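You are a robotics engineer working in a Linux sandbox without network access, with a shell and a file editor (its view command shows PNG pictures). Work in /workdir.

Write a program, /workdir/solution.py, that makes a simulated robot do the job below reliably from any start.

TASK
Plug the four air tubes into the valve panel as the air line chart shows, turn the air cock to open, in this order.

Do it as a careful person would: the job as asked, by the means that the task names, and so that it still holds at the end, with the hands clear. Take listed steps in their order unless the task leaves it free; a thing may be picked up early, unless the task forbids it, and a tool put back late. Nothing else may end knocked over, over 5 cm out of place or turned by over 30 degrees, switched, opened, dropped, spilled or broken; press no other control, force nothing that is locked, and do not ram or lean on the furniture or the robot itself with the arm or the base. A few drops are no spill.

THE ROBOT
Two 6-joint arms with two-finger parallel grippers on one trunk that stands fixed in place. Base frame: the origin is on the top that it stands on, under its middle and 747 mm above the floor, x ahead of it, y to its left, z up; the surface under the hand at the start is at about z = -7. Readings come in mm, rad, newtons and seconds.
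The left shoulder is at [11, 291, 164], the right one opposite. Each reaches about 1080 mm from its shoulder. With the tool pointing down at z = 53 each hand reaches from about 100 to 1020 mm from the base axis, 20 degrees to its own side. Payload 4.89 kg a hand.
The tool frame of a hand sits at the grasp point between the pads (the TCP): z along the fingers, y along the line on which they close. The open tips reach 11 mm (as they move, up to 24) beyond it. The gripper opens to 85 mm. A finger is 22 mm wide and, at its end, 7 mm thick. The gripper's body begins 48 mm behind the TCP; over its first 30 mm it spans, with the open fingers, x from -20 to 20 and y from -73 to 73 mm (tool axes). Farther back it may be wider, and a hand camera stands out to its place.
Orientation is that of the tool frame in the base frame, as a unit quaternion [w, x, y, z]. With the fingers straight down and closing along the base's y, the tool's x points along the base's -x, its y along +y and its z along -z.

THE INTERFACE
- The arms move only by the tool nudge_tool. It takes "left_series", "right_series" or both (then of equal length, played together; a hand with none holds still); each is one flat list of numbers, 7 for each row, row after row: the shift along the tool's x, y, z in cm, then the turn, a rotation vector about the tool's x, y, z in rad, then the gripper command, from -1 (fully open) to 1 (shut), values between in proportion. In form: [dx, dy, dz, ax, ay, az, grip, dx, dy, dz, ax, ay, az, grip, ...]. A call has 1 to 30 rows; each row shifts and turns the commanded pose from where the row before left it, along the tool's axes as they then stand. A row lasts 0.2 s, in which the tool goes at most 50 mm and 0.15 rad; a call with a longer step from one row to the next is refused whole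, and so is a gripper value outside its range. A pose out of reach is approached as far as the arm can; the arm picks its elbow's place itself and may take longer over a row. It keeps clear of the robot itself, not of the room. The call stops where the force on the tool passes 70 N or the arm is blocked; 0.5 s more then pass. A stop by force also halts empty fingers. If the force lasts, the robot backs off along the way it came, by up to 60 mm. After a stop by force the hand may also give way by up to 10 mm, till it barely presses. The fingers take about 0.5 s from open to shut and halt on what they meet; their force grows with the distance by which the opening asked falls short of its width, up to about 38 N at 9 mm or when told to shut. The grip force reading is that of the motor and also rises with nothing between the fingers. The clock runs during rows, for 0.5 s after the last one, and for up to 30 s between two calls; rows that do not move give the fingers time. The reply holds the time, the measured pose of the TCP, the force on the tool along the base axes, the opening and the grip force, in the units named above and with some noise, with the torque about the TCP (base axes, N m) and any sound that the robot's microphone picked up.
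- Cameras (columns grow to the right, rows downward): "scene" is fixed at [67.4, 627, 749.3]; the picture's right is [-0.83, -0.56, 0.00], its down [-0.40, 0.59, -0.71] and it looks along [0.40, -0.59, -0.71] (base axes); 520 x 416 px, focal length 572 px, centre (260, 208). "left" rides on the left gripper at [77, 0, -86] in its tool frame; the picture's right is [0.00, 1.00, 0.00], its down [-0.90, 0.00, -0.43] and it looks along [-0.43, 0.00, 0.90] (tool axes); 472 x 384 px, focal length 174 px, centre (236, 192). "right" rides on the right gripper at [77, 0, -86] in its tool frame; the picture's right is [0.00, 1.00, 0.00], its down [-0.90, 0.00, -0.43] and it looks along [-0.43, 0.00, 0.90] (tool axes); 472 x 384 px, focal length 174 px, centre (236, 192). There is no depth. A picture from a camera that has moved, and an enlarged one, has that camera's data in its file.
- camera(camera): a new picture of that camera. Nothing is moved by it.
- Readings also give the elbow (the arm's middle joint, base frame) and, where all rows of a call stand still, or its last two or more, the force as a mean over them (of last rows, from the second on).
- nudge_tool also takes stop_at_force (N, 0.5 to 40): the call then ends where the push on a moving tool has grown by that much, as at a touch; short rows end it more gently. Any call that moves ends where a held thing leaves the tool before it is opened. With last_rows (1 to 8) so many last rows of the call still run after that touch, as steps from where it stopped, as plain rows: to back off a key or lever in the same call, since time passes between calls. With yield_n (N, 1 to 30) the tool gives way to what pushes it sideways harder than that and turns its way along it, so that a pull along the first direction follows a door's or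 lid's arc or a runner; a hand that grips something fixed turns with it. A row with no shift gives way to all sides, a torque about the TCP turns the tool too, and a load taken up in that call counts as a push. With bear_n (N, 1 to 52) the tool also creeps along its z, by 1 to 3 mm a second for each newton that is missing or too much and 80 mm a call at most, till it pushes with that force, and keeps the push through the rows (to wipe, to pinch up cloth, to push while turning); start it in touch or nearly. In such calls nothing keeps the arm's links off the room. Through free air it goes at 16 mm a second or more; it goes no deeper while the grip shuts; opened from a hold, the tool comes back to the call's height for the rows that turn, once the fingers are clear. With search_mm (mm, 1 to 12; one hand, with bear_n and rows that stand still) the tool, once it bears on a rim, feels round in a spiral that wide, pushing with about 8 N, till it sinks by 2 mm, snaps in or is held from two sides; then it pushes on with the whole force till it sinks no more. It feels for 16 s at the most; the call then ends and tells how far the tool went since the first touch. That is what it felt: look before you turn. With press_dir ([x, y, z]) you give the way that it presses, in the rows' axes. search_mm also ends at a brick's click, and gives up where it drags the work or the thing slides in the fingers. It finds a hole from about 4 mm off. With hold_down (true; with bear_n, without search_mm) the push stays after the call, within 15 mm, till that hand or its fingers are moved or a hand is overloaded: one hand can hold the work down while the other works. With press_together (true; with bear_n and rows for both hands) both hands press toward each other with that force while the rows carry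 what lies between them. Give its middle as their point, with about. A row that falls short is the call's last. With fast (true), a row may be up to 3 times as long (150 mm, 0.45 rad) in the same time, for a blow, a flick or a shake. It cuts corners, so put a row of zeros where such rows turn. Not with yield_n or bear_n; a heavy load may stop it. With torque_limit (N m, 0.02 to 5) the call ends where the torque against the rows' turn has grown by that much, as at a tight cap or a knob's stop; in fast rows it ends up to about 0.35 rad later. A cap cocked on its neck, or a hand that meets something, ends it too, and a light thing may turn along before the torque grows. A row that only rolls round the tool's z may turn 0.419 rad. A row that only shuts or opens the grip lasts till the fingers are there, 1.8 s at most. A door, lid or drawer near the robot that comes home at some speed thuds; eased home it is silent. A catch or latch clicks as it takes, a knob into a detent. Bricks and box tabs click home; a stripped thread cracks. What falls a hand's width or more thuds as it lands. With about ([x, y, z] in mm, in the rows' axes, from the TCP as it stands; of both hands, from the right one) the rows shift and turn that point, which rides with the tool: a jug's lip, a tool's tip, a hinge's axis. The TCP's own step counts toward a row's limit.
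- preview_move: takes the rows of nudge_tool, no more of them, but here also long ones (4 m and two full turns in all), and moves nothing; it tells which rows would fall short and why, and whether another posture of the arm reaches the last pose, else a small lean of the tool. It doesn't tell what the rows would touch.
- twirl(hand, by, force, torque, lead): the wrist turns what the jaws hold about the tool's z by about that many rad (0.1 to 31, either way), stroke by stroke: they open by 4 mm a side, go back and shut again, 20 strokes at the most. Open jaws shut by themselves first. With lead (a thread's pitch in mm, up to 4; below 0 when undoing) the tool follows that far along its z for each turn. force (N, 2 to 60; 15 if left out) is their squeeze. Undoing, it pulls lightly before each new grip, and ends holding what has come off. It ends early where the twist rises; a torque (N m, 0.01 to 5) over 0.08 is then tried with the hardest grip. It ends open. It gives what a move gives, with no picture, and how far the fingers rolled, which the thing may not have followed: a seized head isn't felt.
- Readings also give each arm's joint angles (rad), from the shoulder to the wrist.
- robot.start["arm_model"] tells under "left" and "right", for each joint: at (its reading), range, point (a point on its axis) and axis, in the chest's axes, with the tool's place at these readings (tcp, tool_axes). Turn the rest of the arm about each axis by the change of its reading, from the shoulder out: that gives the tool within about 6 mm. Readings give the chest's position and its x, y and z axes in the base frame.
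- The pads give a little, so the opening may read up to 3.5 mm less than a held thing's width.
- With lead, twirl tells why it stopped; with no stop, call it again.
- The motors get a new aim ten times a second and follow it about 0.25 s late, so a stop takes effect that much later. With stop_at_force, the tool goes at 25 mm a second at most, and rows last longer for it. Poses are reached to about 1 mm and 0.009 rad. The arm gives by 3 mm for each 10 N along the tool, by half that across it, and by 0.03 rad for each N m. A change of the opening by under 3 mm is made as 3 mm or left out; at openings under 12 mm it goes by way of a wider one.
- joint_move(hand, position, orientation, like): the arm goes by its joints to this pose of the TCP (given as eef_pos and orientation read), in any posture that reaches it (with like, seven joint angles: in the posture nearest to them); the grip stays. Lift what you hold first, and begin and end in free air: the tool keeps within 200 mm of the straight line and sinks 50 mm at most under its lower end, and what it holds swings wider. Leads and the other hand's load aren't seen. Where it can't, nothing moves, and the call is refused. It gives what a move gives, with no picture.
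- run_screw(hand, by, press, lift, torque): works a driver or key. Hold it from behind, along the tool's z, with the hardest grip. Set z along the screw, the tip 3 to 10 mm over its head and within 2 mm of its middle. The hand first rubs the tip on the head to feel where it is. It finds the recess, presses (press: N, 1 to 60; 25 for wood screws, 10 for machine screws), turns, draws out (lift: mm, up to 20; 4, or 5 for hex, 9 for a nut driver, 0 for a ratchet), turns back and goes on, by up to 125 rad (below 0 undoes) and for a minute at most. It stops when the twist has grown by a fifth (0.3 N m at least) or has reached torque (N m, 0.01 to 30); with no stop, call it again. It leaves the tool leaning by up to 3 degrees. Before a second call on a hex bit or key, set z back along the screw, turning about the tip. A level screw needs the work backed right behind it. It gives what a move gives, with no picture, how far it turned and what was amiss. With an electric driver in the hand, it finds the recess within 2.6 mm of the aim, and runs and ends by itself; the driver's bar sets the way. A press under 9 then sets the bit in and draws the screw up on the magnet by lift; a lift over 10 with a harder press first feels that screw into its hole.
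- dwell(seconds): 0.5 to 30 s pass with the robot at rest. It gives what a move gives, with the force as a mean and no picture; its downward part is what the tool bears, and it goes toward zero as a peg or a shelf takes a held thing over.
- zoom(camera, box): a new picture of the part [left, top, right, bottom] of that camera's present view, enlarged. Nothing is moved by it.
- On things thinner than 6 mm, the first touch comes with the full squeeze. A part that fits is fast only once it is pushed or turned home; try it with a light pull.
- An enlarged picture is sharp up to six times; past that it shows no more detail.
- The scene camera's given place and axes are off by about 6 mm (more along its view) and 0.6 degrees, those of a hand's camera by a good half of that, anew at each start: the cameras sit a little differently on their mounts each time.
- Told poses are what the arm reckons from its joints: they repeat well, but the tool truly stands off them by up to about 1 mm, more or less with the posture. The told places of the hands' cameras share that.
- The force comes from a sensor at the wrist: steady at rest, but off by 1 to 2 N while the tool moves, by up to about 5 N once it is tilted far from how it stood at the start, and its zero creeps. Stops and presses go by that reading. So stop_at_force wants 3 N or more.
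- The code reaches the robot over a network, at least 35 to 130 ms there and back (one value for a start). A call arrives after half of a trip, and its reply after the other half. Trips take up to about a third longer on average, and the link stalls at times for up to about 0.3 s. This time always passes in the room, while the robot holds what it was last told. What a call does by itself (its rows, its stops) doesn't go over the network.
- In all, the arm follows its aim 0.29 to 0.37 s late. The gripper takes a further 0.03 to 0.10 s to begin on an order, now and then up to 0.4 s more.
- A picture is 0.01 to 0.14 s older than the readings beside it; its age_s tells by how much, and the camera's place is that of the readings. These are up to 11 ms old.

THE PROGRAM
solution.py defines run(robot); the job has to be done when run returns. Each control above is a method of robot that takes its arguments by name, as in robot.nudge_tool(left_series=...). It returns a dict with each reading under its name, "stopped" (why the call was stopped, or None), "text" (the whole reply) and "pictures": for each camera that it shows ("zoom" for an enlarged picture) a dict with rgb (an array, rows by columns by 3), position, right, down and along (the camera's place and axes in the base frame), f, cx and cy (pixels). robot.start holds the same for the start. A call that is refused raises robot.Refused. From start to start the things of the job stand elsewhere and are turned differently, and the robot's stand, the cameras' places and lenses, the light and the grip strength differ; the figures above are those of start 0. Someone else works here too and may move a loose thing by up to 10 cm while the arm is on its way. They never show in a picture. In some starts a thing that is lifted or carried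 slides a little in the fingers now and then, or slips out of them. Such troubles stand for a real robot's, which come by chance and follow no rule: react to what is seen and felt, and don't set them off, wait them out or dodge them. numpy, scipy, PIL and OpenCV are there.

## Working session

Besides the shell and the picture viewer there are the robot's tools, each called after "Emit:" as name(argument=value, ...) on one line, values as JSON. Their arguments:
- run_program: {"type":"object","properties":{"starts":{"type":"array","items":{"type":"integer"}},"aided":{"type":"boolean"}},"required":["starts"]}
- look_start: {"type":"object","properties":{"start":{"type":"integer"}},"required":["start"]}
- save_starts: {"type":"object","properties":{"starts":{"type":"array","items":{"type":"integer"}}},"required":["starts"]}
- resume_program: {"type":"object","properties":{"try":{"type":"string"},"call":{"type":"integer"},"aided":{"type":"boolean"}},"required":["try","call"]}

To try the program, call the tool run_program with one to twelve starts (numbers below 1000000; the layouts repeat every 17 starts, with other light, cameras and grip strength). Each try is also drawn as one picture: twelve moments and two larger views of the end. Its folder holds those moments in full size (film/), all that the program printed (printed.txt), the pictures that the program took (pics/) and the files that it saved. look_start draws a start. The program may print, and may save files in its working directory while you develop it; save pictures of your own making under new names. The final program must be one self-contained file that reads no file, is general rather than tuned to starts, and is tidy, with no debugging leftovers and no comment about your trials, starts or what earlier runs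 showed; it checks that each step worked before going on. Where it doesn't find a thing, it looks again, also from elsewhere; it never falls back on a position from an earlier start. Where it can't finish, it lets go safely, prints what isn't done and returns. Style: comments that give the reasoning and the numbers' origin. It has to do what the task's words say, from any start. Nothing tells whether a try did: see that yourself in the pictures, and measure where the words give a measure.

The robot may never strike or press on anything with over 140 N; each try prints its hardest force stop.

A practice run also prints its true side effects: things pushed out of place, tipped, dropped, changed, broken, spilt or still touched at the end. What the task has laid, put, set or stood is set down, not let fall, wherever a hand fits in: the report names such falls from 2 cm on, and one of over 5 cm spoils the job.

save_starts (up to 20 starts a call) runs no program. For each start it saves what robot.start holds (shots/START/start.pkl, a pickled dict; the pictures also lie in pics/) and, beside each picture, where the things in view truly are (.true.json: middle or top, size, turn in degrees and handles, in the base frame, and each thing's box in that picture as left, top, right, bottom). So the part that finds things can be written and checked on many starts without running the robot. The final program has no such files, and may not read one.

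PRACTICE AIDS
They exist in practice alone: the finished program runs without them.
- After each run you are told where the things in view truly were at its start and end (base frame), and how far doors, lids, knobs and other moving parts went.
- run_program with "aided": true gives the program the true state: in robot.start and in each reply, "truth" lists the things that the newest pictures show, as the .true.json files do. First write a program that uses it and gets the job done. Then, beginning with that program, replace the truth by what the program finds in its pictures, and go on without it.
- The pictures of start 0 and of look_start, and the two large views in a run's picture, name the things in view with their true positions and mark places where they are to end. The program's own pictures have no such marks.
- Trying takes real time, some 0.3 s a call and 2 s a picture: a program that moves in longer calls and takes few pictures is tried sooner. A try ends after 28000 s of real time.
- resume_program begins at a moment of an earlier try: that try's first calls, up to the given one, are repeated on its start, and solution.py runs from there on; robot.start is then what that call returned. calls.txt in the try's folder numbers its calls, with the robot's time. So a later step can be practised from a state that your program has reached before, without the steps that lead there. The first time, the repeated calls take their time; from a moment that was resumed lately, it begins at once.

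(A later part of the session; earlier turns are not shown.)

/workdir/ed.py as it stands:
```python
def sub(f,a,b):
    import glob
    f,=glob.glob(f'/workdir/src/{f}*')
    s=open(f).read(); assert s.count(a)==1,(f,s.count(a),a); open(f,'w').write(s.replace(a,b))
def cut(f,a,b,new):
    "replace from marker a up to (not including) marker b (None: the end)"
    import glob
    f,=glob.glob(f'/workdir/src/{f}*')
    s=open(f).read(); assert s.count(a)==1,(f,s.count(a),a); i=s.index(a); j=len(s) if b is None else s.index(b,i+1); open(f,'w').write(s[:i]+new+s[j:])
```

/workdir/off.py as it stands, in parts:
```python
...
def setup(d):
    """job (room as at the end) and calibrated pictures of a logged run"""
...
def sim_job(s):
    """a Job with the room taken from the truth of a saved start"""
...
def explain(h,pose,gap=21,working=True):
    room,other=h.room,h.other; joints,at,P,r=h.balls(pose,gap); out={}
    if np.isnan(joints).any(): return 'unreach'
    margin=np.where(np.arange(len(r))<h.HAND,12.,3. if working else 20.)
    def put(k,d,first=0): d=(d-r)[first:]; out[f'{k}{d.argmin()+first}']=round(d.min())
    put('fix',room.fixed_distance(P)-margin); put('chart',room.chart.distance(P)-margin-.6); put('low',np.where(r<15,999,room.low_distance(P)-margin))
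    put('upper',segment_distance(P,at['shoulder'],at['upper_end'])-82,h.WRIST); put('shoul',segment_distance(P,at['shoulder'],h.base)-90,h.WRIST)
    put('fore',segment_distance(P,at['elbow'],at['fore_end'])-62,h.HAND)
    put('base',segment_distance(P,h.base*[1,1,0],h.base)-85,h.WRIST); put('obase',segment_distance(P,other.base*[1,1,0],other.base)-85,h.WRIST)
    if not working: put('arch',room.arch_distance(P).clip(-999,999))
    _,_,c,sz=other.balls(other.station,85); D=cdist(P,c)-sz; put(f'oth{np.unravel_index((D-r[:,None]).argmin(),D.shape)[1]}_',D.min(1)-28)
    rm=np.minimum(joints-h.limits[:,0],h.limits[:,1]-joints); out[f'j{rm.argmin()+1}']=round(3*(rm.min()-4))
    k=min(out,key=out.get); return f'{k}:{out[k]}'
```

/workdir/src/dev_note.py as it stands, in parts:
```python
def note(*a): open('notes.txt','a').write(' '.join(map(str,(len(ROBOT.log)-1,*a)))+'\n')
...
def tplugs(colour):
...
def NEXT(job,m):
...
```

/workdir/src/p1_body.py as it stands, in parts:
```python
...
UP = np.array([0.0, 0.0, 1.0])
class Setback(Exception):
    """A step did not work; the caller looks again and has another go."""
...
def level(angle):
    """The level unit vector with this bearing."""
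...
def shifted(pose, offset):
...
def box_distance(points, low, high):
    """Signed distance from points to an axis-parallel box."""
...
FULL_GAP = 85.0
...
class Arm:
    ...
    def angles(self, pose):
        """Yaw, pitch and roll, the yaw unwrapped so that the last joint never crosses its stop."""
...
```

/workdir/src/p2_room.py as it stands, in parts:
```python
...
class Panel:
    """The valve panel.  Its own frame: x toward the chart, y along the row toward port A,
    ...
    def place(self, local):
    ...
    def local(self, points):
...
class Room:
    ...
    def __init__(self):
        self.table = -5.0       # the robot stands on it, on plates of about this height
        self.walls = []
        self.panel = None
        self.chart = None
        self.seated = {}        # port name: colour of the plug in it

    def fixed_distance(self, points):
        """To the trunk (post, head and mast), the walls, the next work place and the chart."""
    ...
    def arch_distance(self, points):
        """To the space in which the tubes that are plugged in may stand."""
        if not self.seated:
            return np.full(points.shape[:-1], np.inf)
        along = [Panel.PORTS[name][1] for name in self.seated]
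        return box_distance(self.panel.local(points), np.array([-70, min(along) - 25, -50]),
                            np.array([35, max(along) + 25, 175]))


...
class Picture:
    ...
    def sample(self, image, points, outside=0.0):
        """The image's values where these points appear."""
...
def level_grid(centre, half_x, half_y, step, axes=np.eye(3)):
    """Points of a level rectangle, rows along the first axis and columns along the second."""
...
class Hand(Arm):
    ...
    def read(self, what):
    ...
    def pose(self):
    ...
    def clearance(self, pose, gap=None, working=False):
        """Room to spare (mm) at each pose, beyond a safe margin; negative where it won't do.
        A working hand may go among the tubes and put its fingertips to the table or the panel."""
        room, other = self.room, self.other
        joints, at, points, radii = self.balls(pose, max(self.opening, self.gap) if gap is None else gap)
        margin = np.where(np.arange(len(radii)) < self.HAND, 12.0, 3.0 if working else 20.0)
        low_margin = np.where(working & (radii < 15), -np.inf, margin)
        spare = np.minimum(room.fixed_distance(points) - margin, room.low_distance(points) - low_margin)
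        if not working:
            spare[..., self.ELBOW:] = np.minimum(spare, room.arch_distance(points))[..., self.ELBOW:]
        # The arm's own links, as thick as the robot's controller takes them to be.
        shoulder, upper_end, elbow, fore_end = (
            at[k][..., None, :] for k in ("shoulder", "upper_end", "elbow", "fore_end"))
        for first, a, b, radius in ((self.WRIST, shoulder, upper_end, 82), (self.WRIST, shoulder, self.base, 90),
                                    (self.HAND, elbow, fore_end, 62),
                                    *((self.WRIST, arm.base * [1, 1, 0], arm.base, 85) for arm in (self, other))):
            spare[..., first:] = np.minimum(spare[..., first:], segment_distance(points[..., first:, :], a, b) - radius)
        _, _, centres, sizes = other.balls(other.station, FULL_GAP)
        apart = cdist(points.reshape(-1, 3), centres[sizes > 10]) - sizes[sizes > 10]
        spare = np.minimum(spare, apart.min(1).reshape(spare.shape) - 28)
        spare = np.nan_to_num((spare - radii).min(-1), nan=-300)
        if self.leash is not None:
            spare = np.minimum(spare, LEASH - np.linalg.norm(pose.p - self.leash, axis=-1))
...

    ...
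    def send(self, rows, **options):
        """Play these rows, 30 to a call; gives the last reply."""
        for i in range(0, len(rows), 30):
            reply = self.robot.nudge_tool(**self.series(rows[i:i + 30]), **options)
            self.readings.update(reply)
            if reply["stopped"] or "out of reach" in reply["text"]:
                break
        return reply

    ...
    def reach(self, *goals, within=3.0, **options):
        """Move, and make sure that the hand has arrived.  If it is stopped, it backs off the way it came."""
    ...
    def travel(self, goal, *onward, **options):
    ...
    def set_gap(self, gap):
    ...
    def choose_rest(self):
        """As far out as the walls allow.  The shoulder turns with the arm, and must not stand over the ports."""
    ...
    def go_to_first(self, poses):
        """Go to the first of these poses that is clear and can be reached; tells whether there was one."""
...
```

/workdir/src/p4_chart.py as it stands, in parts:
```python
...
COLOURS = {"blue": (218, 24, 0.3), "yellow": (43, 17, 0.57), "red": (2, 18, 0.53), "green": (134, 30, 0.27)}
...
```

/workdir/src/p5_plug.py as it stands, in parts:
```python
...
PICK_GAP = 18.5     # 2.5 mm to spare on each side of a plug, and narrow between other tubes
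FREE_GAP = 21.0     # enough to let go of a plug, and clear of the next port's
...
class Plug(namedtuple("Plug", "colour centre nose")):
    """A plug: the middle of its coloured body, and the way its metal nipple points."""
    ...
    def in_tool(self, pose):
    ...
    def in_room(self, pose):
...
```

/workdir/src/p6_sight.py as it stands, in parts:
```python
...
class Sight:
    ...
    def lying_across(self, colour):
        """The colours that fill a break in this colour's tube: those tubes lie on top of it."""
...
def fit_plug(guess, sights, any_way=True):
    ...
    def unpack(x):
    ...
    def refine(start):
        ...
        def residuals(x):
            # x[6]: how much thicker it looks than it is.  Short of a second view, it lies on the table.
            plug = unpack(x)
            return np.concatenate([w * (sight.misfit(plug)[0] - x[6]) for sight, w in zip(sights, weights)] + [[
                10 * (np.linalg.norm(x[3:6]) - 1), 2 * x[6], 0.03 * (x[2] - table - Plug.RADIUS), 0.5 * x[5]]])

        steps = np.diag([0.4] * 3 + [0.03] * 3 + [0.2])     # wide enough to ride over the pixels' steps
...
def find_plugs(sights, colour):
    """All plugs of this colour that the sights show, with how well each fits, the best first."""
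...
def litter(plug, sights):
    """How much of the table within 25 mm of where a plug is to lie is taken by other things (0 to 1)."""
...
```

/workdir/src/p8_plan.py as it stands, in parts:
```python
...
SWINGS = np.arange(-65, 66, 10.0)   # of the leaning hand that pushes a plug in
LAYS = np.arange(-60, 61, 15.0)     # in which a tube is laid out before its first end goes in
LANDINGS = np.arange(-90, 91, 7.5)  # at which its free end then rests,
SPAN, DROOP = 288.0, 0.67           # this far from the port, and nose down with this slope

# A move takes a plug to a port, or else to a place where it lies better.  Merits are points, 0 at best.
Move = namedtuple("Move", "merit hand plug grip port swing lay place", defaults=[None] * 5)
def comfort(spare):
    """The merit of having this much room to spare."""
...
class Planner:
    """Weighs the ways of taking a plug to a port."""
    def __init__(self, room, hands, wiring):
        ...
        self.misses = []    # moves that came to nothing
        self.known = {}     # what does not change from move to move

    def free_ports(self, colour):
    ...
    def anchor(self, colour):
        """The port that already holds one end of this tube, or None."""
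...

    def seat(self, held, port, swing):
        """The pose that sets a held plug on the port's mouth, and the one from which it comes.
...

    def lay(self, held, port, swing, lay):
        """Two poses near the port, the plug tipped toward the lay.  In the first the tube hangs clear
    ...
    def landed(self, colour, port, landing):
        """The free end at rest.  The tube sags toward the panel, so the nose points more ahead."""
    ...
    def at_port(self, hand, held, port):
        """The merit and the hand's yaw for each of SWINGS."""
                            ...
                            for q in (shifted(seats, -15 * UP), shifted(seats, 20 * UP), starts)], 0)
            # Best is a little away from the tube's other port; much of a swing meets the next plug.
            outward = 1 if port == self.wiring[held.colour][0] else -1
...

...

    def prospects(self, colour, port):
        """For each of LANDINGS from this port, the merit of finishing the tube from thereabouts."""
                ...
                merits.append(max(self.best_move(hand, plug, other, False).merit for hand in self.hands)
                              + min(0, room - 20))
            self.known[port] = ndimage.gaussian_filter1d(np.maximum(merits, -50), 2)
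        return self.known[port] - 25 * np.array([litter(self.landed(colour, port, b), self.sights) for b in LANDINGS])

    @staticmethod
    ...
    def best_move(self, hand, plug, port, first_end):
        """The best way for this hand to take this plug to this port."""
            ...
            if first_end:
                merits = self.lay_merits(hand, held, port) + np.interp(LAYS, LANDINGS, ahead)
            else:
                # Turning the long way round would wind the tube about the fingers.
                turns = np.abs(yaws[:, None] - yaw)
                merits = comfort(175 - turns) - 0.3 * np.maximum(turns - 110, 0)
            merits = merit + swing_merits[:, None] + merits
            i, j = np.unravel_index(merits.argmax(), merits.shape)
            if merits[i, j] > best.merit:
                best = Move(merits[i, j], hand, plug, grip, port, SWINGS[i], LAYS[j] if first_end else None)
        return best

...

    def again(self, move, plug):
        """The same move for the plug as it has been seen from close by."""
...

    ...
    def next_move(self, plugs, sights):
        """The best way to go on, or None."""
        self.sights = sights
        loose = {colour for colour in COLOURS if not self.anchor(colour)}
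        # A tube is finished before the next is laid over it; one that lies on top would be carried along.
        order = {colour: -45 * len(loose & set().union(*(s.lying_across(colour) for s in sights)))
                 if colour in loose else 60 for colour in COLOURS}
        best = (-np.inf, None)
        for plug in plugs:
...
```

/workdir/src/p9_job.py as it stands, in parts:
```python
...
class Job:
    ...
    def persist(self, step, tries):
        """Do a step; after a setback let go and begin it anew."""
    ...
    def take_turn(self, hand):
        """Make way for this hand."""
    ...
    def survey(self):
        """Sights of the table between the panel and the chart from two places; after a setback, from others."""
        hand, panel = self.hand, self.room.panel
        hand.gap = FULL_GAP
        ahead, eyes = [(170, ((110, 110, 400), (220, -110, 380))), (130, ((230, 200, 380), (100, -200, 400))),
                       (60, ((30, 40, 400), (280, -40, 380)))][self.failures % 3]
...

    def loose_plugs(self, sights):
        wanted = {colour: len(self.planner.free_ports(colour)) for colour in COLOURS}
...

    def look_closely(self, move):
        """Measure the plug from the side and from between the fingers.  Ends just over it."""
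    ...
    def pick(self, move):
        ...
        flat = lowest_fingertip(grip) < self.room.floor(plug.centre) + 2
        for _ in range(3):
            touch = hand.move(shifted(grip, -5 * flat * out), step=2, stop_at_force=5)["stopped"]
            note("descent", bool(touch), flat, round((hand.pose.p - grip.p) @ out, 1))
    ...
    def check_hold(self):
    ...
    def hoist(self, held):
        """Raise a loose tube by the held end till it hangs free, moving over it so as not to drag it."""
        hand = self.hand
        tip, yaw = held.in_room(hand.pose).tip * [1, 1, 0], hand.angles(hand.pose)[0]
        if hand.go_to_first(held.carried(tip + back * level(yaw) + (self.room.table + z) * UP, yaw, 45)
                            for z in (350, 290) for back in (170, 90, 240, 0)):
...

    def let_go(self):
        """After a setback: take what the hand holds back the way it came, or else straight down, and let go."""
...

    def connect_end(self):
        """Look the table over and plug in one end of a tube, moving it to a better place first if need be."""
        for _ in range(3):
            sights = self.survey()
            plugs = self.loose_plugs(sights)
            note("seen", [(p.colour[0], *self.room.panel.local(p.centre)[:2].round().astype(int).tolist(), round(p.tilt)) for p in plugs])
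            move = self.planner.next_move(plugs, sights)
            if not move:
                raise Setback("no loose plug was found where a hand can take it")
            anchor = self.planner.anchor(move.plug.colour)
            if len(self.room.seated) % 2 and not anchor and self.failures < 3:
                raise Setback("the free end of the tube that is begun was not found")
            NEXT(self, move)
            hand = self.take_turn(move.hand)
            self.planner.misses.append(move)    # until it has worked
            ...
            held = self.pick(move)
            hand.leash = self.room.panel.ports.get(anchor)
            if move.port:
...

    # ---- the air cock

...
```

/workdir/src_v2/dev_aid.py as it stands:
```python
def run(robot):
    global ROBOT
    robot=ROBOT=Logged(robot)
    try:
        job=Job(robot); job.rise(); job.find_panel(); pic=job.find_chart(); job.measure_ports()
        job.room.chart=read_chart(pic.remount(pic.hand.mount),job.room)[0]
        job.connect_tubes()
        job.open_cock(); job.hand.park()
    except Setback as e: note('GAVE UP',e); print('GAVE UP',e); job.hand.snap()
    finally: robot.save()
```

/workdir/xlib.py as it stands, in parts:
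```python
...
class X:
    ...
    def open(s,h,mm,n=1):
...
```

```bash
cd /workdir && cp -r src src_v3 && python - <<'E'
from ed import *
sub('p2','''        return box_distance(self.panel.local(points), np.array([-70, min(along) - 25, -50]),
                            np.array([35, max(along) + 25, 175]))''',
'''        return box_distance(self.panel.local(points), np.array([-45, min(along) - 5, -50]),
                            np.array([15, max(along) + 5, 130]))''')
sub('p2','''        if not working:
            spare[..., self.ELBOW:] = np.minimum(spare, room.arch_distance(points))[..., self.ELBOW:]
''','''        # A joint that gets under an arch would pull its plug out.  The shoulder has no choice.
        arch_margin = np.select([index < self.ELBOW, np.tile(not working, len(index)), index < self.HAND, radii > 21],
                                [-np.inf, 25, 5, -15], -np.inf)
        spare = np.minimum(spare, room.arch_distance(points) - arch_margin)
''')
sub('p2','''        margin = np.where(np.arange(len(radii)) < self.HAND, 12.0, 3.0 if working else 20.0)
''','''        index = np.arange(len(radii))
        margin = np.where(index < self.HAND, 12.0, 3.0 if working else 20.0)
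''')
sub('p8','''LAYS = np.arange(-60, 61, 15.0)     # in which a tube is laid out before its first end goes in
LANDINGS = np.arange(-90, 91, 7.5)  # at which its free end then rests,
SPAN, DROOP = 288.0, 0.67           # this far from the port, and nose down with this slope
''','''ASIDES = np.array([-75.0, -65, -55, 55, 65, 75])    # from that, of the way a tube is tipped to lay it out
FALL = 95.0                         # from that too, of the way it then falls: the gripper's body pushes it round
LANDINGS = np.arange(-90, 91, 7.5)  # at which its free end may rest,
SPAN, DROOP = 295.0, 0.6            # this far from the port, and nose down with this slope
''')
cut('p8','            # Best is a little away from the tube','    def prospects','''            self.known[key] = comfort(spare), hand.angles(seats)[0]
        merit, yaws = self.known[key]
        # Much of a swing meets the next plug.
        along = Panel.PORTS[port][1]
        beside = [np.sign(y - along) for _, y in map(Panel.PORTS.get, self.room.seated) if abs(y - along) < 50]
        return merit - np.where(np.isin(np.sign(SWINGS), beside), 0.8, 0.15) * np.maximum(np.abs(SWINGS) - 35, 0), yaws

    def lay_merits(self, hand, held, port):
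        """The merit of each of ASIDES for each of SWINGS."""
        key = "lay", hand.name, port, round(held.nose[2], 2)
        if key not in self.known:
            swing, aside = (a.ravel() for a in np.meshgrid(SWINGS, ASIDES, indexing="ij"))
            poses = self.lay(held, port, swing, swing + aside)
            spare = np.min([hand.clearance(q, PICK_GAP, True) for q in poses], 0)
            turns = hand.angles(poses[1])[0] - np.repeat(self.at_port(hand, held, port)[1], len(ASIDES))
            merit = comfort(np.minimum(spare, 90 - np.abs(turns))) - 0.1 * np.abs(np.abs(aside) - 65)
            self.known[key] = merit.reshape(len(SWINGS), len(ASIDES))
        return self.known[key]

''')
sub('p8','''                              + min(0, room - 20))
            self.known[port] = ndimage.gaussian_filter1d(np.maximum(merits, -50), 2)
        return self.known[port] - 25 * np.array([litter(self.landed(colour, port, b), self.sights) for b in LANDINGS])
''','''                              + min(0, room - 20) - 60 * litter(plug, self.sights))
            # It lands within some 12 degrees of the aim.
            self.known[port] = ndimage.gaussian_filter1d(np.maximum(merits, -50), 1.6, mode="constant", cval=-50)
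        return self.known[port]
''')
sub('p8','''                merits = self.lay_merits(hand, held, port) + np.interp(LAYS, LANDINGS, ahead)
            else:
                # Turning the long way round would wind the tube about the fingers.
                turns = np.abs(yaws[:, None] - yaw)
                merits = comfort(175 - turns) - 0.3 * np.maximum(turns - 110, 0)
''','''                landings = SWINGS[:, None] + FALL * np.sign(ASIDES)
                merits = self.lay_merits(hand, held, port) + np.interp(landings, LANDINGS, ahead, -np.inf, -np.inf)
            else:
                # Turning the long way round would wind the tube about the fingers,
                # and leaning toward its other port would put the hand under its arch.
                turns = np.abs(yaws[:, None] - yaw)
                outward = SWINGS[:, None] * (1 if port == self.wiring[plug.colour][0] else -1)
                merits = (comfort(np.minimum(175 - turns, outward + 30))
                          - 0.3 * np.maximum(turns - 110, 0) - 0.05 * np.abs(outward - 20))
''')
sub('p8','''                best = Move(merits[i, j], hand, plug, grip, port, SWINGS[i], LAYS[j] if first_end else None)
''','''                lay = SWINGS[i] + ASIDES[j] if first_end else None
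                best = Move(merits[i, j], hand, plug, grip, port, SWINGS[i], lay)
''')
sub('p8','''        self.known = {}     # what does not change from move to move
''','''        self.known = {}     # what has been worked out since those
''')
sub('p8','''        self.sights = sights
        loose''','''        self.sights, self.known = sights, {}
        loose''')
sub('p6','''                10 * (np.linalg.norm(x[3:6]) - 1), 2 * x[6], 0.03 * (x[2] - table - Plug.RADIUS), 0.5 * x[5]]])
''','''                10 * (np.linalg.norm(x[3:6]) - 1), 2 * x[6], 0.03 * rise + 2 * min(rise + 1, 0), 0.5 * x[5]]])
''')
sub('p6','''            plug = unpack(x)
''','''            plug, rise = unpack(x), x[2] - table - Plug.RADIUS
''')
E
cat > t_plan.py <<'E'
from off import *
import off,time
from multiprocessing import Pool
off.litter=lambda *a:0; off.crowding=lambda *a:0
def one(s):
    job,plugs=sim_job(s); room=job.room; t=time.time()
    for hand in job.hands: hand.choose_rest()
    P=Planner(room,job.hands,job.wiring); res=''
    for last in (0,1):
      out=[]
      for c in COLOURS:
        room.seated={p:o for o in COLOURS if o!=c and last for p in job.wiring[o]}
        x=P.next_move([p for p in plugs if p.colour==c],[])
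        if not x: out.append(f'{c[0]} NONE({sum(p.colour==c for p in plugs)})'.ljust(22)); continue
        out.append((f'{c[0]}{x.hand.name[0].upper()}{x.port or "~"} {x.merit:4.0f} '+(f'sw{x.swing:4.0f} ln{x.swing+95*np.sign(x.lay-x.swing):4.0f}' if x.port else '')).ljust(22))
      res+=f'{s:2d} {"last " if last else "first"} '+'|'.join(out)+'\n'*(1-last)
    return res+f' {time.time()-t:.0f}s'
with Pool(8) as p:
    for r in p.map(one,list(map(int,sys.argv[1:] or range(17)))): print(r)
E
nproc; OMP_NUM_THREADS=1 python t_plan.py
```

```text
2
 0 first bR1   -1 sw -35 ln  60|yR2   -1 sw -35 ln  60|rLD   -2 sw  35 ln -60|gRB   -1 sw -35 ln  60
 0 last  bR1   -1 sw -35 ln  60|yR2   -1 sw -35 ln  60|rLD   -2 sw  35 ln -60|gRB   -1 sw -35 ln  60 63s
 1 first bR1   -0 sw -35 ln  60|yR2   -0 sw -35 ln  60|rR3   -3 sw -45 ln  50|gLB   -5 sw  45 ln -50
 1 last  bR1   -0 sw -35 ln  60|yR2   -1 sw -35 ln  60|rLD   -3 sw  45 ln -50|gLB   -5 sw  45 ln -50 68s
 2 first bR1   -1 sw -35 ln  60|yR2   -1 sw -35 ln  60|rLD   -0 sw  35 ln -60|gRB   -2 sw -35 ln  60
 2 last  bR1   -1 sw -35 ln  60|yR2   -1 sw -35 ln  60|rLD   -0 sw  35 ln -60|gRB   -2 sw -35 ln  60 64s
 3 first bLC   -0 sw  35 ln -60|yR2   -3 sw -35 ln  60|rLD   -0 sw  35 ln -60|gL4   -4 sw  45 ln -50
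 3 last  bR1   -4 sw -35 ln  60|yR2   -3 sw -35 ln  60|rLD   -0 sw  35 ln -60|gRB   -4 sw -45 ln  50 67s
 4 first bLC   -0 sw  35 ln -60|yR2   -2 sw -35 ln  60|rLD   -0 sw  35 ln -60|gRB   -2 sw -45 ln  50
 4 last  bLC   -0 sw  35 ln -60|yR2   -2 sw -35 ln  60|rLD   -0 sw  35 ln -60|gRB   -2 sw -45 ln  50 63s
 5 first bR1   -1 sw -35 ln  60|yR2   -1 sw -35 ln  60|rLD   -1 sw  35 ln -60|gRB   -1 sw -35 ln  60
 5 last  bR1   -1 sw -35 ln  60|yR2   -1 sw -35 ln  60|rLD   -1 sw  35 ln -60|gRB   -1 sw -35 ln  60 63s
 6 first bLC   -3 sw  35 ln -60|yR2   -1 sw -35 ln  60|rLD   -1 sw  35 ln -60|gRB   -1 sw -35 ln  60
 6 last  bR1   -8 sw -35 ln  60|yR2   -1 sw -35 ln  60|rLD   -1 sw  35 ln -60|gRB   -1 sw -35 ln  60 64s
 7 first bLC   -2 sw  35 ln -60|yR2   -2 sw -35 ln  60|rLD   -2 sw  35 ln -60|gRB   -3 sw -45 ln  50
 7 last  bR1   -2 sw -35 ln  60|yR2   -3 sw -35 ln  60|rLD   -2 sw  35 ln -60|gRB   -3 sw -45 ln  50 69s
 8 first bR1   -1 sw -35 ln  60|yR2   -1 sw -35 ln  60|rLD   -2 sw  35 ln -60|gRB   -1 sw -35 ln  60
 8 last  bR1   -1 sw -35 ln  60|yR2   -1 sw -35 ln  60|rLD   -2 sw  35 ln -60|gRB   -1 sw -35 ln  60 61s
 9 first bLC   -0 sw  35 ln -60|yR2   -2 sw -35 ln  60|rLD   -0 sw  35 ln -60|gL4   -3 sw  45 ln -50
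 9 last  bLC   -0 sw  35 ln -60|yR2   -2 sw -35 ln  60|rLD   -0 sw  35 ln -60|gRB   -3 sw -35 ln  60 64s
10 first bLC   -1 sw  35 ln -60|yR2   -4 sw -55 ln  40|rLD   -0 sw  35 ln -60|gL4   -3 sw  45 ln -50
10 last  bLC   -1 sw  35 ln -60|yL2   -6 sw  35 ln -60|rLD   -0 sw  35 ln -60|gR4   -3 sw -45 ln  50 64s
11 first bRC   -2 sw  45 ln -50|yL2  -12 sw  35 ln -60|rRD   -0 sw  35 ln -60|gL4   -4 sw  45 ln -50
11 last  bRC   -2 sw  45 ln -50|yL2  -12 sw  35 ln -60|rRD   -2 sw  35 ln -60|gR4   -4 sw -45 ln  50 64s
12 first bR1   -2 sw -35 ln  60|yR2   -3 sw -35 ln  60|rLD   -1 sw  35 ln -60|gRB   -3 sw -45 ln  50
12 last  bRC  -12 sw -45 ln  50|yR2   -3 sw -35 ln  60|rLD   -1 sw  35 ln -60|gRB   -3 sw -45 ln  50 64s
13 first bLC   -0 sw  35 ln -60|yR2   -2 sw -35 ln  60|rLD   -0 sw  35 ln -60|gRB   -2 sw -45 ln  50
13 last  bLC   -1 sw  35 ln -60|yR2   -3 sw -35 ln  60|rLD   -0 sw  35 ln -60|gRB   -2 sw -45 ln  50 62s
14 first bR1   -0 sw -35 ln  60|yR2   -0 sw -35 ln  60|rLD   -2 sw  35 ln -60|gRB   -0 sw -35 ln  60
14 last  bR1   -0 sw -35 ln  60|yR2   -0 sw -35 ln  60|rLD   -2 sw  35 ln -60|gRB   -0 sw -35 ln  60 61s
15 first bLC   -4 sw  25 ln -70|yR2   -2 sw -35 ln  60|rLD   -1 sw  35 ln -60|gL4   -4 sw  45 ln -50
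15 last  bLC   -8 sw  25 ln -70|yR2   -2 sw -35 ln  60|rLD   -1 sw  35 ln -60|gL4   -4 sw  35 ln -60 61s
16 first bLC   -0 sw  35 ln -60|yR2   -1 sw -35 ln  60|rL~  -24              |gRB   -2 sw -45 ln  50
16 last  bR1   -3 sw -35 ln  60|yR2   -1 sw -35 ln  60|rL~  -24              |gRB   -2 sw -45 ln  50 20s
```

```bash
cd /workdir && cat > t_top.py <<'E'
# t_top.py run call ... : survey pictures rectified in the panel frame
from off import *
ims=[]
for a in sys.argv[1:]:
    d,_,call=a.partition(':'); log,pics,job=setup(d); P=job.room.panel
    call=int(call or [l.split()[0] for l in open(f'runs/{d}/notes.txt') if ' seen ' in l][0])
    G=level_grid(P.place((180,0,0))*[1,1,0]+job.room.table*UP,300,620,2.0,P.axes)[::-1,::-1]
    ps=[p for p in pics if p.call<=call][-4:]; row=[]
    for pair in (ps[:2],ps[2:]):
        im=np.zeros(G.shape[:2]+(3,),np.uint8)
        for p in pair:
            s=p.sample(p.rgb,G); m=s.any(2); im[m]=s[m]
        im=im.copy()
        for y in range(-600,601,100):
            for x in range(-100,481,100): cv2.circle(im,(int((620-y)/2),int((480-x)/2)),1+(x==0 and y==0),(255,0,255),-1)
        row.append(im)
    ims.append(np.hstack(row))
cv2.imwrite('v/a.png',np.vstack(ims)[...,::-1])
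E
python t_top.py 022_start0 022_start2 022_start4 022_start13
```

```text
(no output)
```

View /workdir/v/a.png

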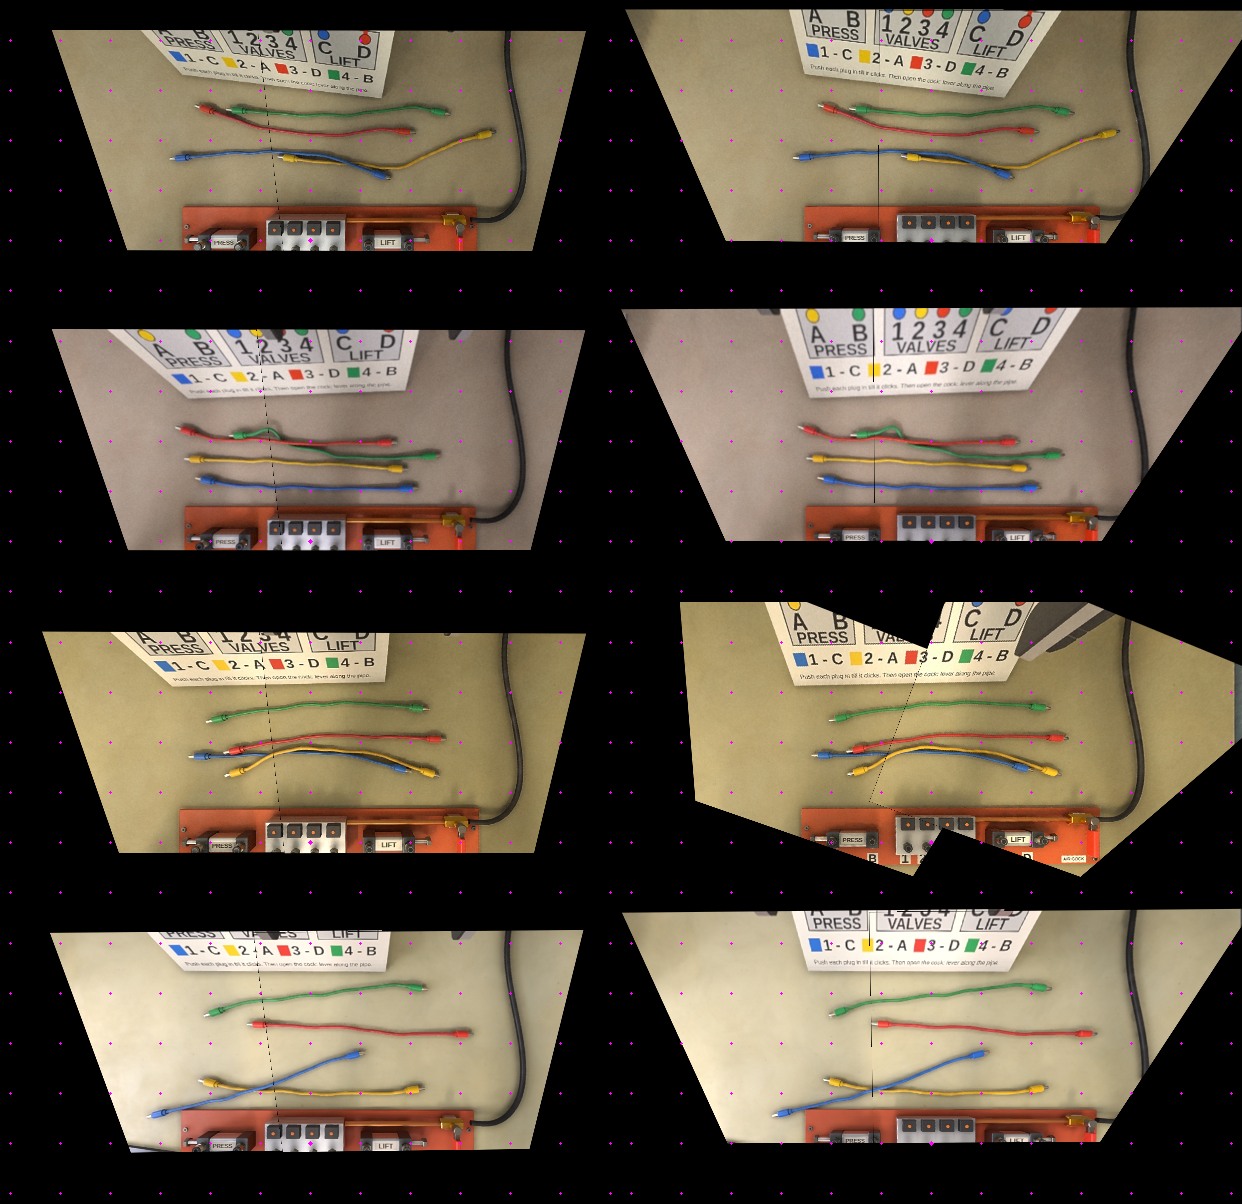

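```bash
cd /workdir && python - <<'E'
from ed import *
sub('p9','''        tip, yaw = held.in_room(hand.pose).tip * [1, 1, 0], hand.angles(hand.pose)[0]
''','''        tip, yaw = held.in_room(self.trail[0]).tip * [1, 1, 0], hand.angles(self.trail[0])[0]
''')
sub('p9','''    def let_go(self):''','''    def unplug(self, port):
        """Pull a tube's first end out again, and lay the tube on the table for a fresh start."""
        move = self.planner.fresh_start(port)
        if move.merit == -np.inf:
            raise Setback(f"no hand has room to empty port {port} again")
        hand, held = self.take_turn(move.hand), move.plug.in_tool(move.grip)
        seat, start = self.planner.seat(held, port, move.swing)
        home = shifted(seat, -Plug.NIPPLE * UP)
        hand.gap = FREE_GAP
        hand.travel(start, shifted(home, -30 * home.R[:, 2]), step=25)
        hand.reach(home, step=5, stop_at_force=8)
        hand.set_gap(0)
        self.check_hold()
        PULL(hand, seat)
        hand.reach(shifted(seat, 20 * UP), step=2)
        if self.room.popped:
            del self.room.seated[port]
        self.check_hold()
        self.room.seated.pop(port, None)
        self.trail = [move.grip, shifted(move.grip, 50 * UP)]
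        # High enough for the hanging end to clear the other tubes.
        hand.go_to_first(shifted(start, z * UP) for z in (360, 280, 200))
        self.hoist(held)
        self.let_go()

    def let_go(self):''')
cut('p9','''    def connect_end(self):''','''            NEXT(self, move)''','''    def connect_end(self):
        """Look the table over and plug in one end of a tube, moving it to a better place first if need be."""
        if self.planner.begun() and self.failures in (3, 6):
            self.unplug(self.planner.anchor(self.planner.begun()[0]))
        for _ in range(3):
            sights = self.survey()
            # A tube is finished before the next is laid over it.
            plugs = [plug for colour in self.planner.begun() or COLOURS if self.planner.free_ports(colour)
                     for plug, _ in find_plugs(sights, colour)[:len(self.planner.free_ports(colour))]]
            note("seen", [(p.colour[0], *self.room.panel.local(p.centre)[:2].round().astype(int).tolist(), round(p.tilt)) for p in plugs])
            move = self.planner.next_move(plugs, sights)
            if not move:
                raise Setback("no loose plug was found where a hand can take it")
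''')
sub('p9','''self.room.panel.ports.get(anchor)''','''self.room.panel.ports.get(self.planner.anchor(held.colour))''')
cut('p9','''    def loose_plugs(''','''    def look_closely''','')
cut('p9','''        for _ in range(3):
            while len(self.room.seated)''','''    # ---- the air cock''','''        for _ in range(3 * len(Panel.PORTS)):
            self.persist(self.connect_end, 9)
            if self.room.popped or len(self.room.seated) == len(Panel.PORTS):
                self.persist(self.check_plugs, 2)
            if len(self.room.seated) == len(Panel.PORTS):
                return
        raise Setback("the plugs do not stay in")

''')
sub('p9','''        hand.gap = FULL_GAP
        unseen, target''','''        hand.gap, self.room.popped = FULL_GAP, False
        unseen, target''')
sub('p2','''        self.seated = {}        # port name: colour of the plug in it
''','''        self.seated = {}        # port name: colour of the plug in it
        self.popped = False     # whether a plug was heard to come out since they were last looked at
''')
sub('p2','''            self.readings.update(reply)
''','''            self.readings.update(reply)
            self.room.popped |= "pop" in str(reply.get("heard"))
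''')
sub('p8','''    def seat(self, held, port, swing):''','''    def begun(self):
        """The colours of the tubes with one end in."""
        return [colour for colour in COLOURS if len(self.free_ports(colour)) == 1]

    def seat(self, held, port, swing):''')
sub('p8','''    def again(self, move, plug):''','''    def fresh_start(self, port):
        """A move from a free place on the table to this port, to be played backward."""
        panel = self.room.panel
        places = [Plug(self.room.seated[port], panel.place((x, 200 * side, Plug.RADIUS - Panel.MOUTH_HEIGHT)),
                       level(panel.yaw + 90 * side)) for x in (140, 180, 220) for side in (-1, 1)]
        self.regrets.append(port)
        return max((self.best_move(hand, place, port, False) for hand in self.hands for place in places),
                   key=lambda move: move.merit - 60 * litter(move.plug, self.sights))

    def again(self, move, plug):''')
sub('p8','''        self.known = {}     # what''','''        self.regrets = []   # ports from which a tube's free end fell badly
        self.known = {}     # what''')
sub('p8','''        return self.known[port]

''','''        return self.known[port] - 12 * self.regrets.count(port)

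''')
cut('p8','''        # A tube is finished before the next is laid over it; one''','''        best = (-np.inf''','''        # A loose tube that lies on top would be carried along.
        order = {colour: -45 * len(loose & set().union(*(s.lying_across(colour) for s in sights)))
                 for colour in COLOURS}
''')
E
cat >> src/dev_note.py <<'E'
def PULL(hand,seat):
    p0=hand.pose; out=[]
    for k in range(1,14):
        r=hand.move(shifted(p0,1.5*k*UP)) if k==1 else hand.send([[*(1.5*UP@p0.R),0,0,0]])
        out.append((round(hand.pose.p[2]-p0.p[2],1),round(hand.read('force')[2]),*([r.get('heard')] if r.get('heard') else [])))
        if r.get('heard'): break
    note('NOTE pull',hand.opening,hand.read('grip_force'),*out)
E
cat > src/x_unplug.py <<'E'

_ce=Job.connect_end; DONE=set()
def _c(self):
    b=self.planner.begun()
    if b and b[0] not in DONE and len(DONE)<2:
        DONE.add(b[0]); self.planner.sights=self.survey(); self.unplug(self.planner.anchor(b[0])); note('NOTE laid',[self.room.panel.local(p.centre).round().tolist() for p in tplugs(b[0])])
    return _ce(self)
Job.connect_end=_c
E
./build.sh src/dev_log.py src/dev_note.py src/dev_aid.py src/x_unplug.py; cat src/dev_aid.py | head -8; sed -n 30,45p src/dev_note.py
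```

```text
_run=run
def run(robot):
    global ROBOT
    robot=ROBOT=Logged(robot)
    try: _run(robot)
    finally: robot.save()
    if a:
        d=m.plug.centre-P.ports[a]; extra=f'landed r {np.hypot(*d[:2]):.0f} b {wrap(bearing(d)-P.yaw):.0f} (lay {LAST[0]}) nose {wrap(bearing(m.plug.nose)-P.yaw):.0f} tilt {m.plug.tilt:.0f} z {m.plug.centre[2]-job.room.table:.0f}'
    LAST[0]=m.lay
    note("next", m.plug.colour, round(m.merit), m.hand.name, m.port or '~', 'swing', m.swing, 'lay', m.lay, 'slant', round(np.degrees(np.arcsin(m.plug.nose@m.grip.R[:,2]))), extra)
def PULL(hand,seat):
    p0=hand.pose; out=[]
    for k in range(1,14):
        r=hand.move(shifted(p0,1.5*k*UP)) if k==1 else hand.send([[*(1.5*UP@p0.R),0,0,0]])
        out.append((round(hand.pose.p[2]-p0.p[2],1),round(hand.read('force')[2]),*([r.get('heard')] if r.get('heard') else [])))
        if r.get('heard'): break
    note('NOTE pull',hand.opening,hand.read('grip_force'),*out)
```

Emit:
run_program(starts=[1,9,14,16], aided=true)

```text
start 1: the program ran to its end; ended at 675 s after 425 calls; force stops 0; side effects: none; picture: runs/023_start1/film.png
truly, at the start (base frame, mm): blue air tube middle [383.0, -87.0, 2.0]; blue air plug middle [372.0, 114.0, 5.0], turned -174.0 degrees; blue air plug middle [371.0, -288.0, 5.0], turned -6.0 degrees; yellow air tube middle [339.0, -10.0, 2.0]; yellow air plug middle [357.0, 190.0, 5.0], turned -1.0 degrees; yellow air plug middle [298.0, -204.0, 5.0], turned 176.0 degrees; red air tube middle [397.0, -65.0, 4.0]; red air plug middle [463.0, 126.0, 5.0], turned -20.0 degrees; red air plug middle [327.0, -254.0, 5.0], turned 159.0 degrees; green air tube middle [550.0, 16.0, 2.0]; green air plug middle [569.0, 214.0, 5.0],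 turned -177.0 degrees; green air plug middle [485.0, -174.0, 5.0], turned -26.0 degrees; air cock middle [201.0, -233.0, 44.0], turned to 0.0 degrees (shut 0.0, open 90.0); air line chart middle [641.0, -72.0, 132.0], turned -105.0 degrees
truly, at the end (base frame, mm): blue air tube middle [272.0, 27.0, 149.0]; blue air plug middle [232.0, -69.0, 58.0], turned 88.0 degrees; blue air plug middle [258.0, 100.0, 58.0], turned -52.0 degrees; yellow air tube middle [287.0, 153.0, 155.0]; yellow air plug middle [300.0, 232.0, 58.0], turned 158.0 degrees; yellow air plug middle [250.0, 65.0, 58.0], turned -94.0 degrees; red air tube middle [255.0, -44.0, 149.0]; red air plug middle [216.0, -141.0, 58.0], turned 14.0 degrees; red air plug middle [242.0, 31.0, 58.0], turned 11.0 degrees; green air tube middle [274.0, 81.0, 156.0]; green air plug middle [234.0, -4.0, 58.0], turned 79.0 degrees; green air plug middle [284.0, 160.0, 58.0], turned -29.0 degrees; air cock middle [201.0, -233.0, 44.0], turned to 0.0 degrees (shut 0.0, open 90.0)
truly, parts that move: air cock turns from 0 (shut) to 90 (open) degrees: 0 at the start, 0 to 0 on the way, 0 at the end
Stopped: neither hand has room to turn the air cock. Not done: the air cock is not open.
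real time 901 cpu 74

start 9: the program ran to its end; ended at 430 s after 276 calls; force stops 0; side effects: none; picture: runs/023_start9/film.png
truly, at the start (base frame, mm): blue air tube middle [393.0, -70.0, -4.0]; blue air plug middle [327.0, 102.0, -2.0], turned -121.0 degrees; blue air plug middle [387.0, -264.0, -2.0], turned -24.0 degrees; yellow air tube middle [336.0, 40.0, -5.0]; yellow air plug middle [334.0, 242.0, -3.0], turned -173.0 degrees; yellow air plug middle [315.0, -161.0, -3.0], turned -6.0 degrees; red air tube middle [377.0, 149.0, -5.0]; red air plug middle [310.0, 338.0, -3.0], turned -154.0 degrees; red air plug middle [411.0, -50.0, -3.0], turned 5.0 degrees; green air tube middle [424.0, 55.0, -5.0]; green air plug middle [424.0, 256.0, -3.0], turned -9.0 degrees; green air plug middle [468.0, -140.0, -3.0], turned -160.0 degrees; air cock middle [264.0, -253.0, 37.0], turned to 0.0 degrees (shut 0.0, open 90.0); air line chart middle [575.0, 117.0, 125.0], turned -76.0 degrees
truly, at the end (base frame, mm): blue air tube middle [182.0, -10.0, 145.0]; blue air plug middle [226.0, -88.0, 52.0], turned 115.0 degrees; blue air plug middle [181.0, 81.0, 52.0], turned 45.0 degrees; yellow air tube middle [337.0, 41.0, -5.0]; yellow air plug middle [336.0, 242.0, -2.0], turned -176.0 degrees; yellow air plug middle [310.0, -159.0, -2.0], turned -12.0 degrees; red air tube middle [277.0, -96.0, 80.0]; red air plug middle [390.0, -221.0, -1.0], turned -155.0 degrees; red air plug middle [195.0, 10.0, 52.0], turned 11.0 degrees; green air tube middle [424.0, 55.0, -5.0]; green air plug middle [425.0, 256.0, -2.0], turned -7.0 degrees; green air plug middle [469.0, -140.0, -2.0], turned -162.0 degrees; air cock middle [264.0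, -253.0, 37.0], turned to 0.0 degrees (shut 0.0, open 90.0)
truly, parts that move: air cock turns from 0 (shut) to 90 (open) degrees: 0 at the start, 0 to 0 on the way, 0 at the end
Stopped: row 24 steps farther than a row can; nothing moved. Not done: no tube is in port A, B, 2, 4, D; the air cock is not open.
real time 521 cpu 54

start 14: the program ran to its end; ended at 917 s after 608 calls; force stops 0; side effects: none; picture: runs/023_start14/film.png
truly, at the start (base frame, mm): blue air tube middle [353.0, -80.0, -5.0]; blue air plug middle [378.0, 120.0, -2.0], turned 177.0 degrees; blue air plug middle [308.0, -277.0, -2.0], turned -14.0 degrees; yellow air tube middle [397.0, -125.0, -2.0]; yellow air plug middle [445.0, 59.0, -2.0], turned -37.0 degrees; yellow air plug middle [431.0, -302.0, 0.0], turned -108.0 degrees; red air tube middle [452.0, 86.0, 2.0]; red air plug middle [509.0, 277.0, -2.0], turned 173.0 degrees; red air plug middle [423.0, -111.0, -2.0], turned -18.0 degrees; green air tube middle [430.0, -30.0, -4.0]; green air plug middle [460.0, 167.0, -2.0], turned -179.0 degrees; green air plug middle [362.0, -219.0, -2.0], turned -44.0 degrees; air cock middle [198.0, -243.0, 37.0], turned to 0.0 degrees (shut 0.0, open 90.0); air line chart middle [624.0, -27.0, 130.0], turned -99.0 degrees
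truly, at the end (base frame, mm): blue air tube middle [196.0, 17.0, 146.0]; blue air plug middle [226.0, 93.0, 51.0], turned -167.0 degrees; blue air plug middle [215.0, -78.0, 51.0], turned -15.0 degrees; yellow air tube middle [244.0, 151.0, 140.0]; yellow air plug middle [256.0, 228.0, 51.0], turned 149.0 degrees; yellow air plug middle [221.0, 58.0, 51.0], turned -13.0 degrees; red air tube middle [211.0, -68.0, 150.0]; red air plug middle [205.0, -150.0, 51.0], turned -127.0 degrees; red air plug middle [216.0, 23.0, 51.0], turned -126.0 degrees; green air tube middle [234.0, 78.0, 152.0]; green air plug middle [212.0, -12.0, 52.0], turned 94.0 degrees; green air plug middle [246.0, 155.0, 51.0], turned -36.0 degrees; air cock middle [198.0, -243.0, 37.0], turned to -0.0 degrees (shut 0.0, open 90.0)
truly, parts that move: air cock turns from 0 (shut) to 90 (open) degrees: 0 at the start, 0 to 0 on the way, -0 at the end
Stopped: neither hand has room to turn the air cock. Not done: the air cock is not open.
real time 1201 cpu 126

start 16: the program ran to its end; ended at 943 s after 577 calls; force stops 0; side effects: none; picture: runs/023_start16/film.png
truly, at the start (base frame, mm): blue air tube middle [313.0, 110.0, 7.0]; blue air plug middle [316.0, 310.0, 5.0], turned -57.0 degrees; blue air plug middle [350.0, -86.0, 5.0], turned -123.0 degrees; yellow air tube middle [399.0, -57.0, 2.0]; yellow air plug middle [429.0, 141.0, 4.0], turned 175.0 degrees; yellow air plug middle [348.0, -252.0, 4.0], turned -17.0 degrees; red air tube middle [327.0, -11.0, 2.0]; red air plug middle [319.0, 190.0, 4.0], turned -178.0 degrees; red air plug middle [337.0, -213.0, 4.0], turned 3.0 degrees; green air tube middle [482.0, 51.0, 2.0]; green air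 plug middle [484.0, 252.0, 4.0], turned 138.0 degrees; green air plug middle [486.0, -151.0, 4.0], turned 158.0 degrees; air cock middle [265.0, -198.0, 42.0], turned to 0.0 degrees (shut 0.0, open 90.0); air line chart middle [642.0, 57.0, 121.0], turned -86.0 degrees
truly, at the end (base frame, mm): blue air tube middle [277.0, 30.0, 147.0]; blue air plug middle [257.0, -37.0, 56.0], turned -140.0 degrees; blue air plug middle [244.0, 128.0, 56.0], turned 62.0 degrees; yellow air tube middle [279.0, 211.0, 109.0]; yellow air plug middle [253.0, 262.0, 56.0], turned -176.0 degrees; yellow air plug middle [244.0, 94.0, 56.0], turned -113.0 degrees; red air tube middle [256.0, -15.0, 155.0]; red air plug middle [258.0, -108.0, 56.0], turned 76.0 degrees; red air plug middle [244.0, 60.0, 56.0], turned -37.0 degrees; green air tube middle [235.0, 113.0, 154.0]; green air plug middle [244.0, 25.0, 56.0], turned -70.0 degrees; green air plug middle [254.0, 190.0, 56.0], turned -43.0 degrees; air cock middle [294.0, -226.0, 42.0], turned to 90.0 degrees (shut 0.0, open 90.0)
truly, parts that move: air cock turns from 0 (shut) to 90 (open) degrees: 0 at the start, 0 to 90 on the way, 90 at the end
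real time 1189 cpu 147
```

```bash
cd /workdir && python rep.py 023 | sed 's/np.float64//g; s/[()]//g' ; cat > lands.sh <<'E'
grep -h -B9 'landed.*lay -\?[0-9]' runs/$1*/notes.txt | grep next | awk '/landed/{printf "%s sw%d: b%d r%d (%d); ", p, s, $17, $15, $4; next} {p=substr($3,1,1) $6; s=$8}'; echo
E
sh lands.sh 023; grep -h pull runs/023*/notes.txt | sed 's/np.float64//g; s/[(]//g; s/),/:/g; s/)//g'
```

```text
== runs/023_start1 yR20 gRB-1 yLA-2 yL2-1 gR4-5 gLB0 rR3-3 rLD0 bR1-1 bLC0
    100 NOTE pull 13.7 39.6 0.0, -10 0.2, -14 0.9, -19 1.7, -19 3.3, -19 8.0, -8 np.float
    112 NOTE laid [[254.0, 177.0, -46.0], [220.0, -201.0, -46.0]]
    166 NOTE pull 13.7 40.1 0.2, -8 0.4, -12 2.0, -12 3.6, -12 7.0, -4 8.1, -5 
    178 NOTE laid [[142.0, 219.0, -44.0], [-12.0, -86.0, -37.0]]
    267 hover true-model away -1.2 side -0.1 up -1.1 tilt 8 nose.away -6
    423 SETBACK neither hand has room to turn the air cock
    423 SETBACK neither hand has room to turn the air cock
    423 SETBACK neither hand has room to turn the air cock
    423 SETBACK neither hand has room to turn the air cock
== runs/023_start9 bLC-2 bR1-5 bLC0 rLD-3 rL3-5
    103 NOTE pull 13.9 33.8 0.0, -2 0.2, -10 0.6, -14 2.5, -14 3.9, -14 9.8, 0, 'pop'
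    115 NOTE laid [[280.0, -141.0, -46.0], [141.0, 200.0, -46.0]]
    145 hover true-model away 3.1 side 0.3 up -4.3 tilt 1 nose.away -56
    225 NOTE pull 13.6 33.6 0.0, -2 0.1, -6 0.2, -14 1.7, -14 3.1, -14 10.2, 0, 'pop'
    237 NOTE laid [[140.0, 200.0, -45.0], [261.0, -161.0, -46.0]]
    271 SETBACK row 24 steps farther than a row can; nothing moved
    272 SETBACK row 24 steps farther than a row can; nothing moved
== runs/023_start14 bR1-6 rLD-3 bLC-5 bL1-5 rL~-27 gL~-24 gRB-4 gR4-1 rL~-26 yRA-1 yRA-1 yL~-28 yR2-2 rL~-26 rL~-29 rR3-6 rRD0
    101 NOTE pull 13.5 36.5 0.0, -2 0.9, -9 2.8, -9 4.7, -6 7.0, -3 8.9, 0 10.
    113 NOTE laid [[76.0, -180.0, -46.0], [137.0, 201.0, -46.0]]
    167 NOTE pull 13.5 36.3 0.0, -2 0.1, -6 2.2, -9 3.8, -9 6.9, -3 8.3, -3 10
    179 NOTE laid [[181.0, 199.0, -46.0], [230.0, -183.0, -46.0]]
    394 hover true-model away -0.5 side 0.0 up -2.0 tilt 14 nose.away 12
    395 push 32 None [-0.1, -7.2, -17.0] 16.2 4.7 5.5 : it sank and bears again, or is held fro
    395 SETBACK the yellow plug did not click into port A
    449 SETBACK no loose plug was found where a hand can take it
    606 SETBACK neither hand has room to turn the air cock
    606 SETBACK neither hand has room to turn the air cock
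    606 SETBACK neither hand has room to turn the air cock
    606 SETBACK neither hand has room to turn the air cock
== runs/023_start16 gRB0 yR2-3 gL4-2 gLB0 yLA-11 yL2-1 bR1-21 rL~-29 bR1-2 bL~-27 bR1-2 rR3-3 rLD0 bLC-11 bL10
    101 NOTE pull 13.2 36.3 0.1, -4 0.2, -12 0.7, -15 2.6, -15 4.0, -15 9.3, -2, 'pop'
    113 NOTE laid [[125.0, -196.0, -45.0], [139.0, 201.0, -45.0]]
    169 NOTE pull 13.2 35.8 0.0, -3 0.1, -7 1.6, -10 3.5, -10 7.0, -3 8.5, -2 
    181 NOTE laid [[234.0, 199.0, -45.0], [180.0, -198.0, -45.0]]
    298 hover true-model away 0.2 side -0.1 up -9.7 tilt 1 nose.away 3
    319 descent True True 3.9
    323 descent True True 4.0
    327 descent True True 3.9
    330 SETBACK the fingers find no room beside the blue plug
    372 descent True True 2.6
    376 descent True True 2.4
    380 descent True True 2.3
    383 SETBACK the fingers find no room beside the blue plug
    427 descent True True 2.7
    431 descent True True 3.1
    435 descent True True 3.2
    438 SETBACK the fingers find no room beside the blue plug
    575 angle 89.5
yA sw-35: b61 r290 (-1); g4 sw-45: b24 r324 (0); r3 sw-35: b56 r292 (0); b1 sw-35: b62 r311 (0); bC sw45: b47 r221 (-5); gB sw-35: b53 r296 (-1); yA sw-35: b75 r253 (-28); r3 sw-35: b43 r274 (0); g4 sw45: b-43 r274 (0); yA sw45: b53 r297 (-1); r3 sw-35: b61 r301 (0); bC sw35: b-52 r294 (0); b1 sw-35: b-57 r189 (0); 
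100 NOTE pull 13.7 39.6 0.0: -10 0.2: -14 0.9: -19 1.7: -19 3.3: -19 8.0: -8 11.1: -2, 'pop'
166 NOTE pull 13.7 40.1 0.2: -8 0.4: -12 2.0: -12 3.6: -12 7.0: -4 8.1: -5 11.3: -1, 'pop'
101 NOTE pull 13.5 36.5 0.0: -2 0.9: -9 2.8: -9 4.7: -6 7.0: -3 8.9: 0 10.8: 1, 'pop'
167 NOTE pull 13.5 36.3 0.0: -2 0.1: -6 2.2: -9 3.8: -9 6.9: -3 8.3: -3 10.4: 0, 'pop'
101 NOTE pull 13.2 36.3 0.1: -4 0.2: -12 0.7: -15 2.6: -15 4.0: -15 9.3: -2, 'pop'
169 NOTE pull 13.2 35.8 0.0: -3 0.1: -7 1.6: -10 3.5: -10 7.0: -3 8.5: -2 10.5: 0, 'pop'
103 NOTE pull 13.9 33.8 0.0: -2 0.2: -10 0.6: -14 2.5: -14 3.9: -14 9.8: 0, 'pop'
225 NOTE pull 13.6 33.6 0.0: -2 0.1: -6 0.2: -14 1.7: -14 3.1: -14 10.2: 0, 'pop'
```

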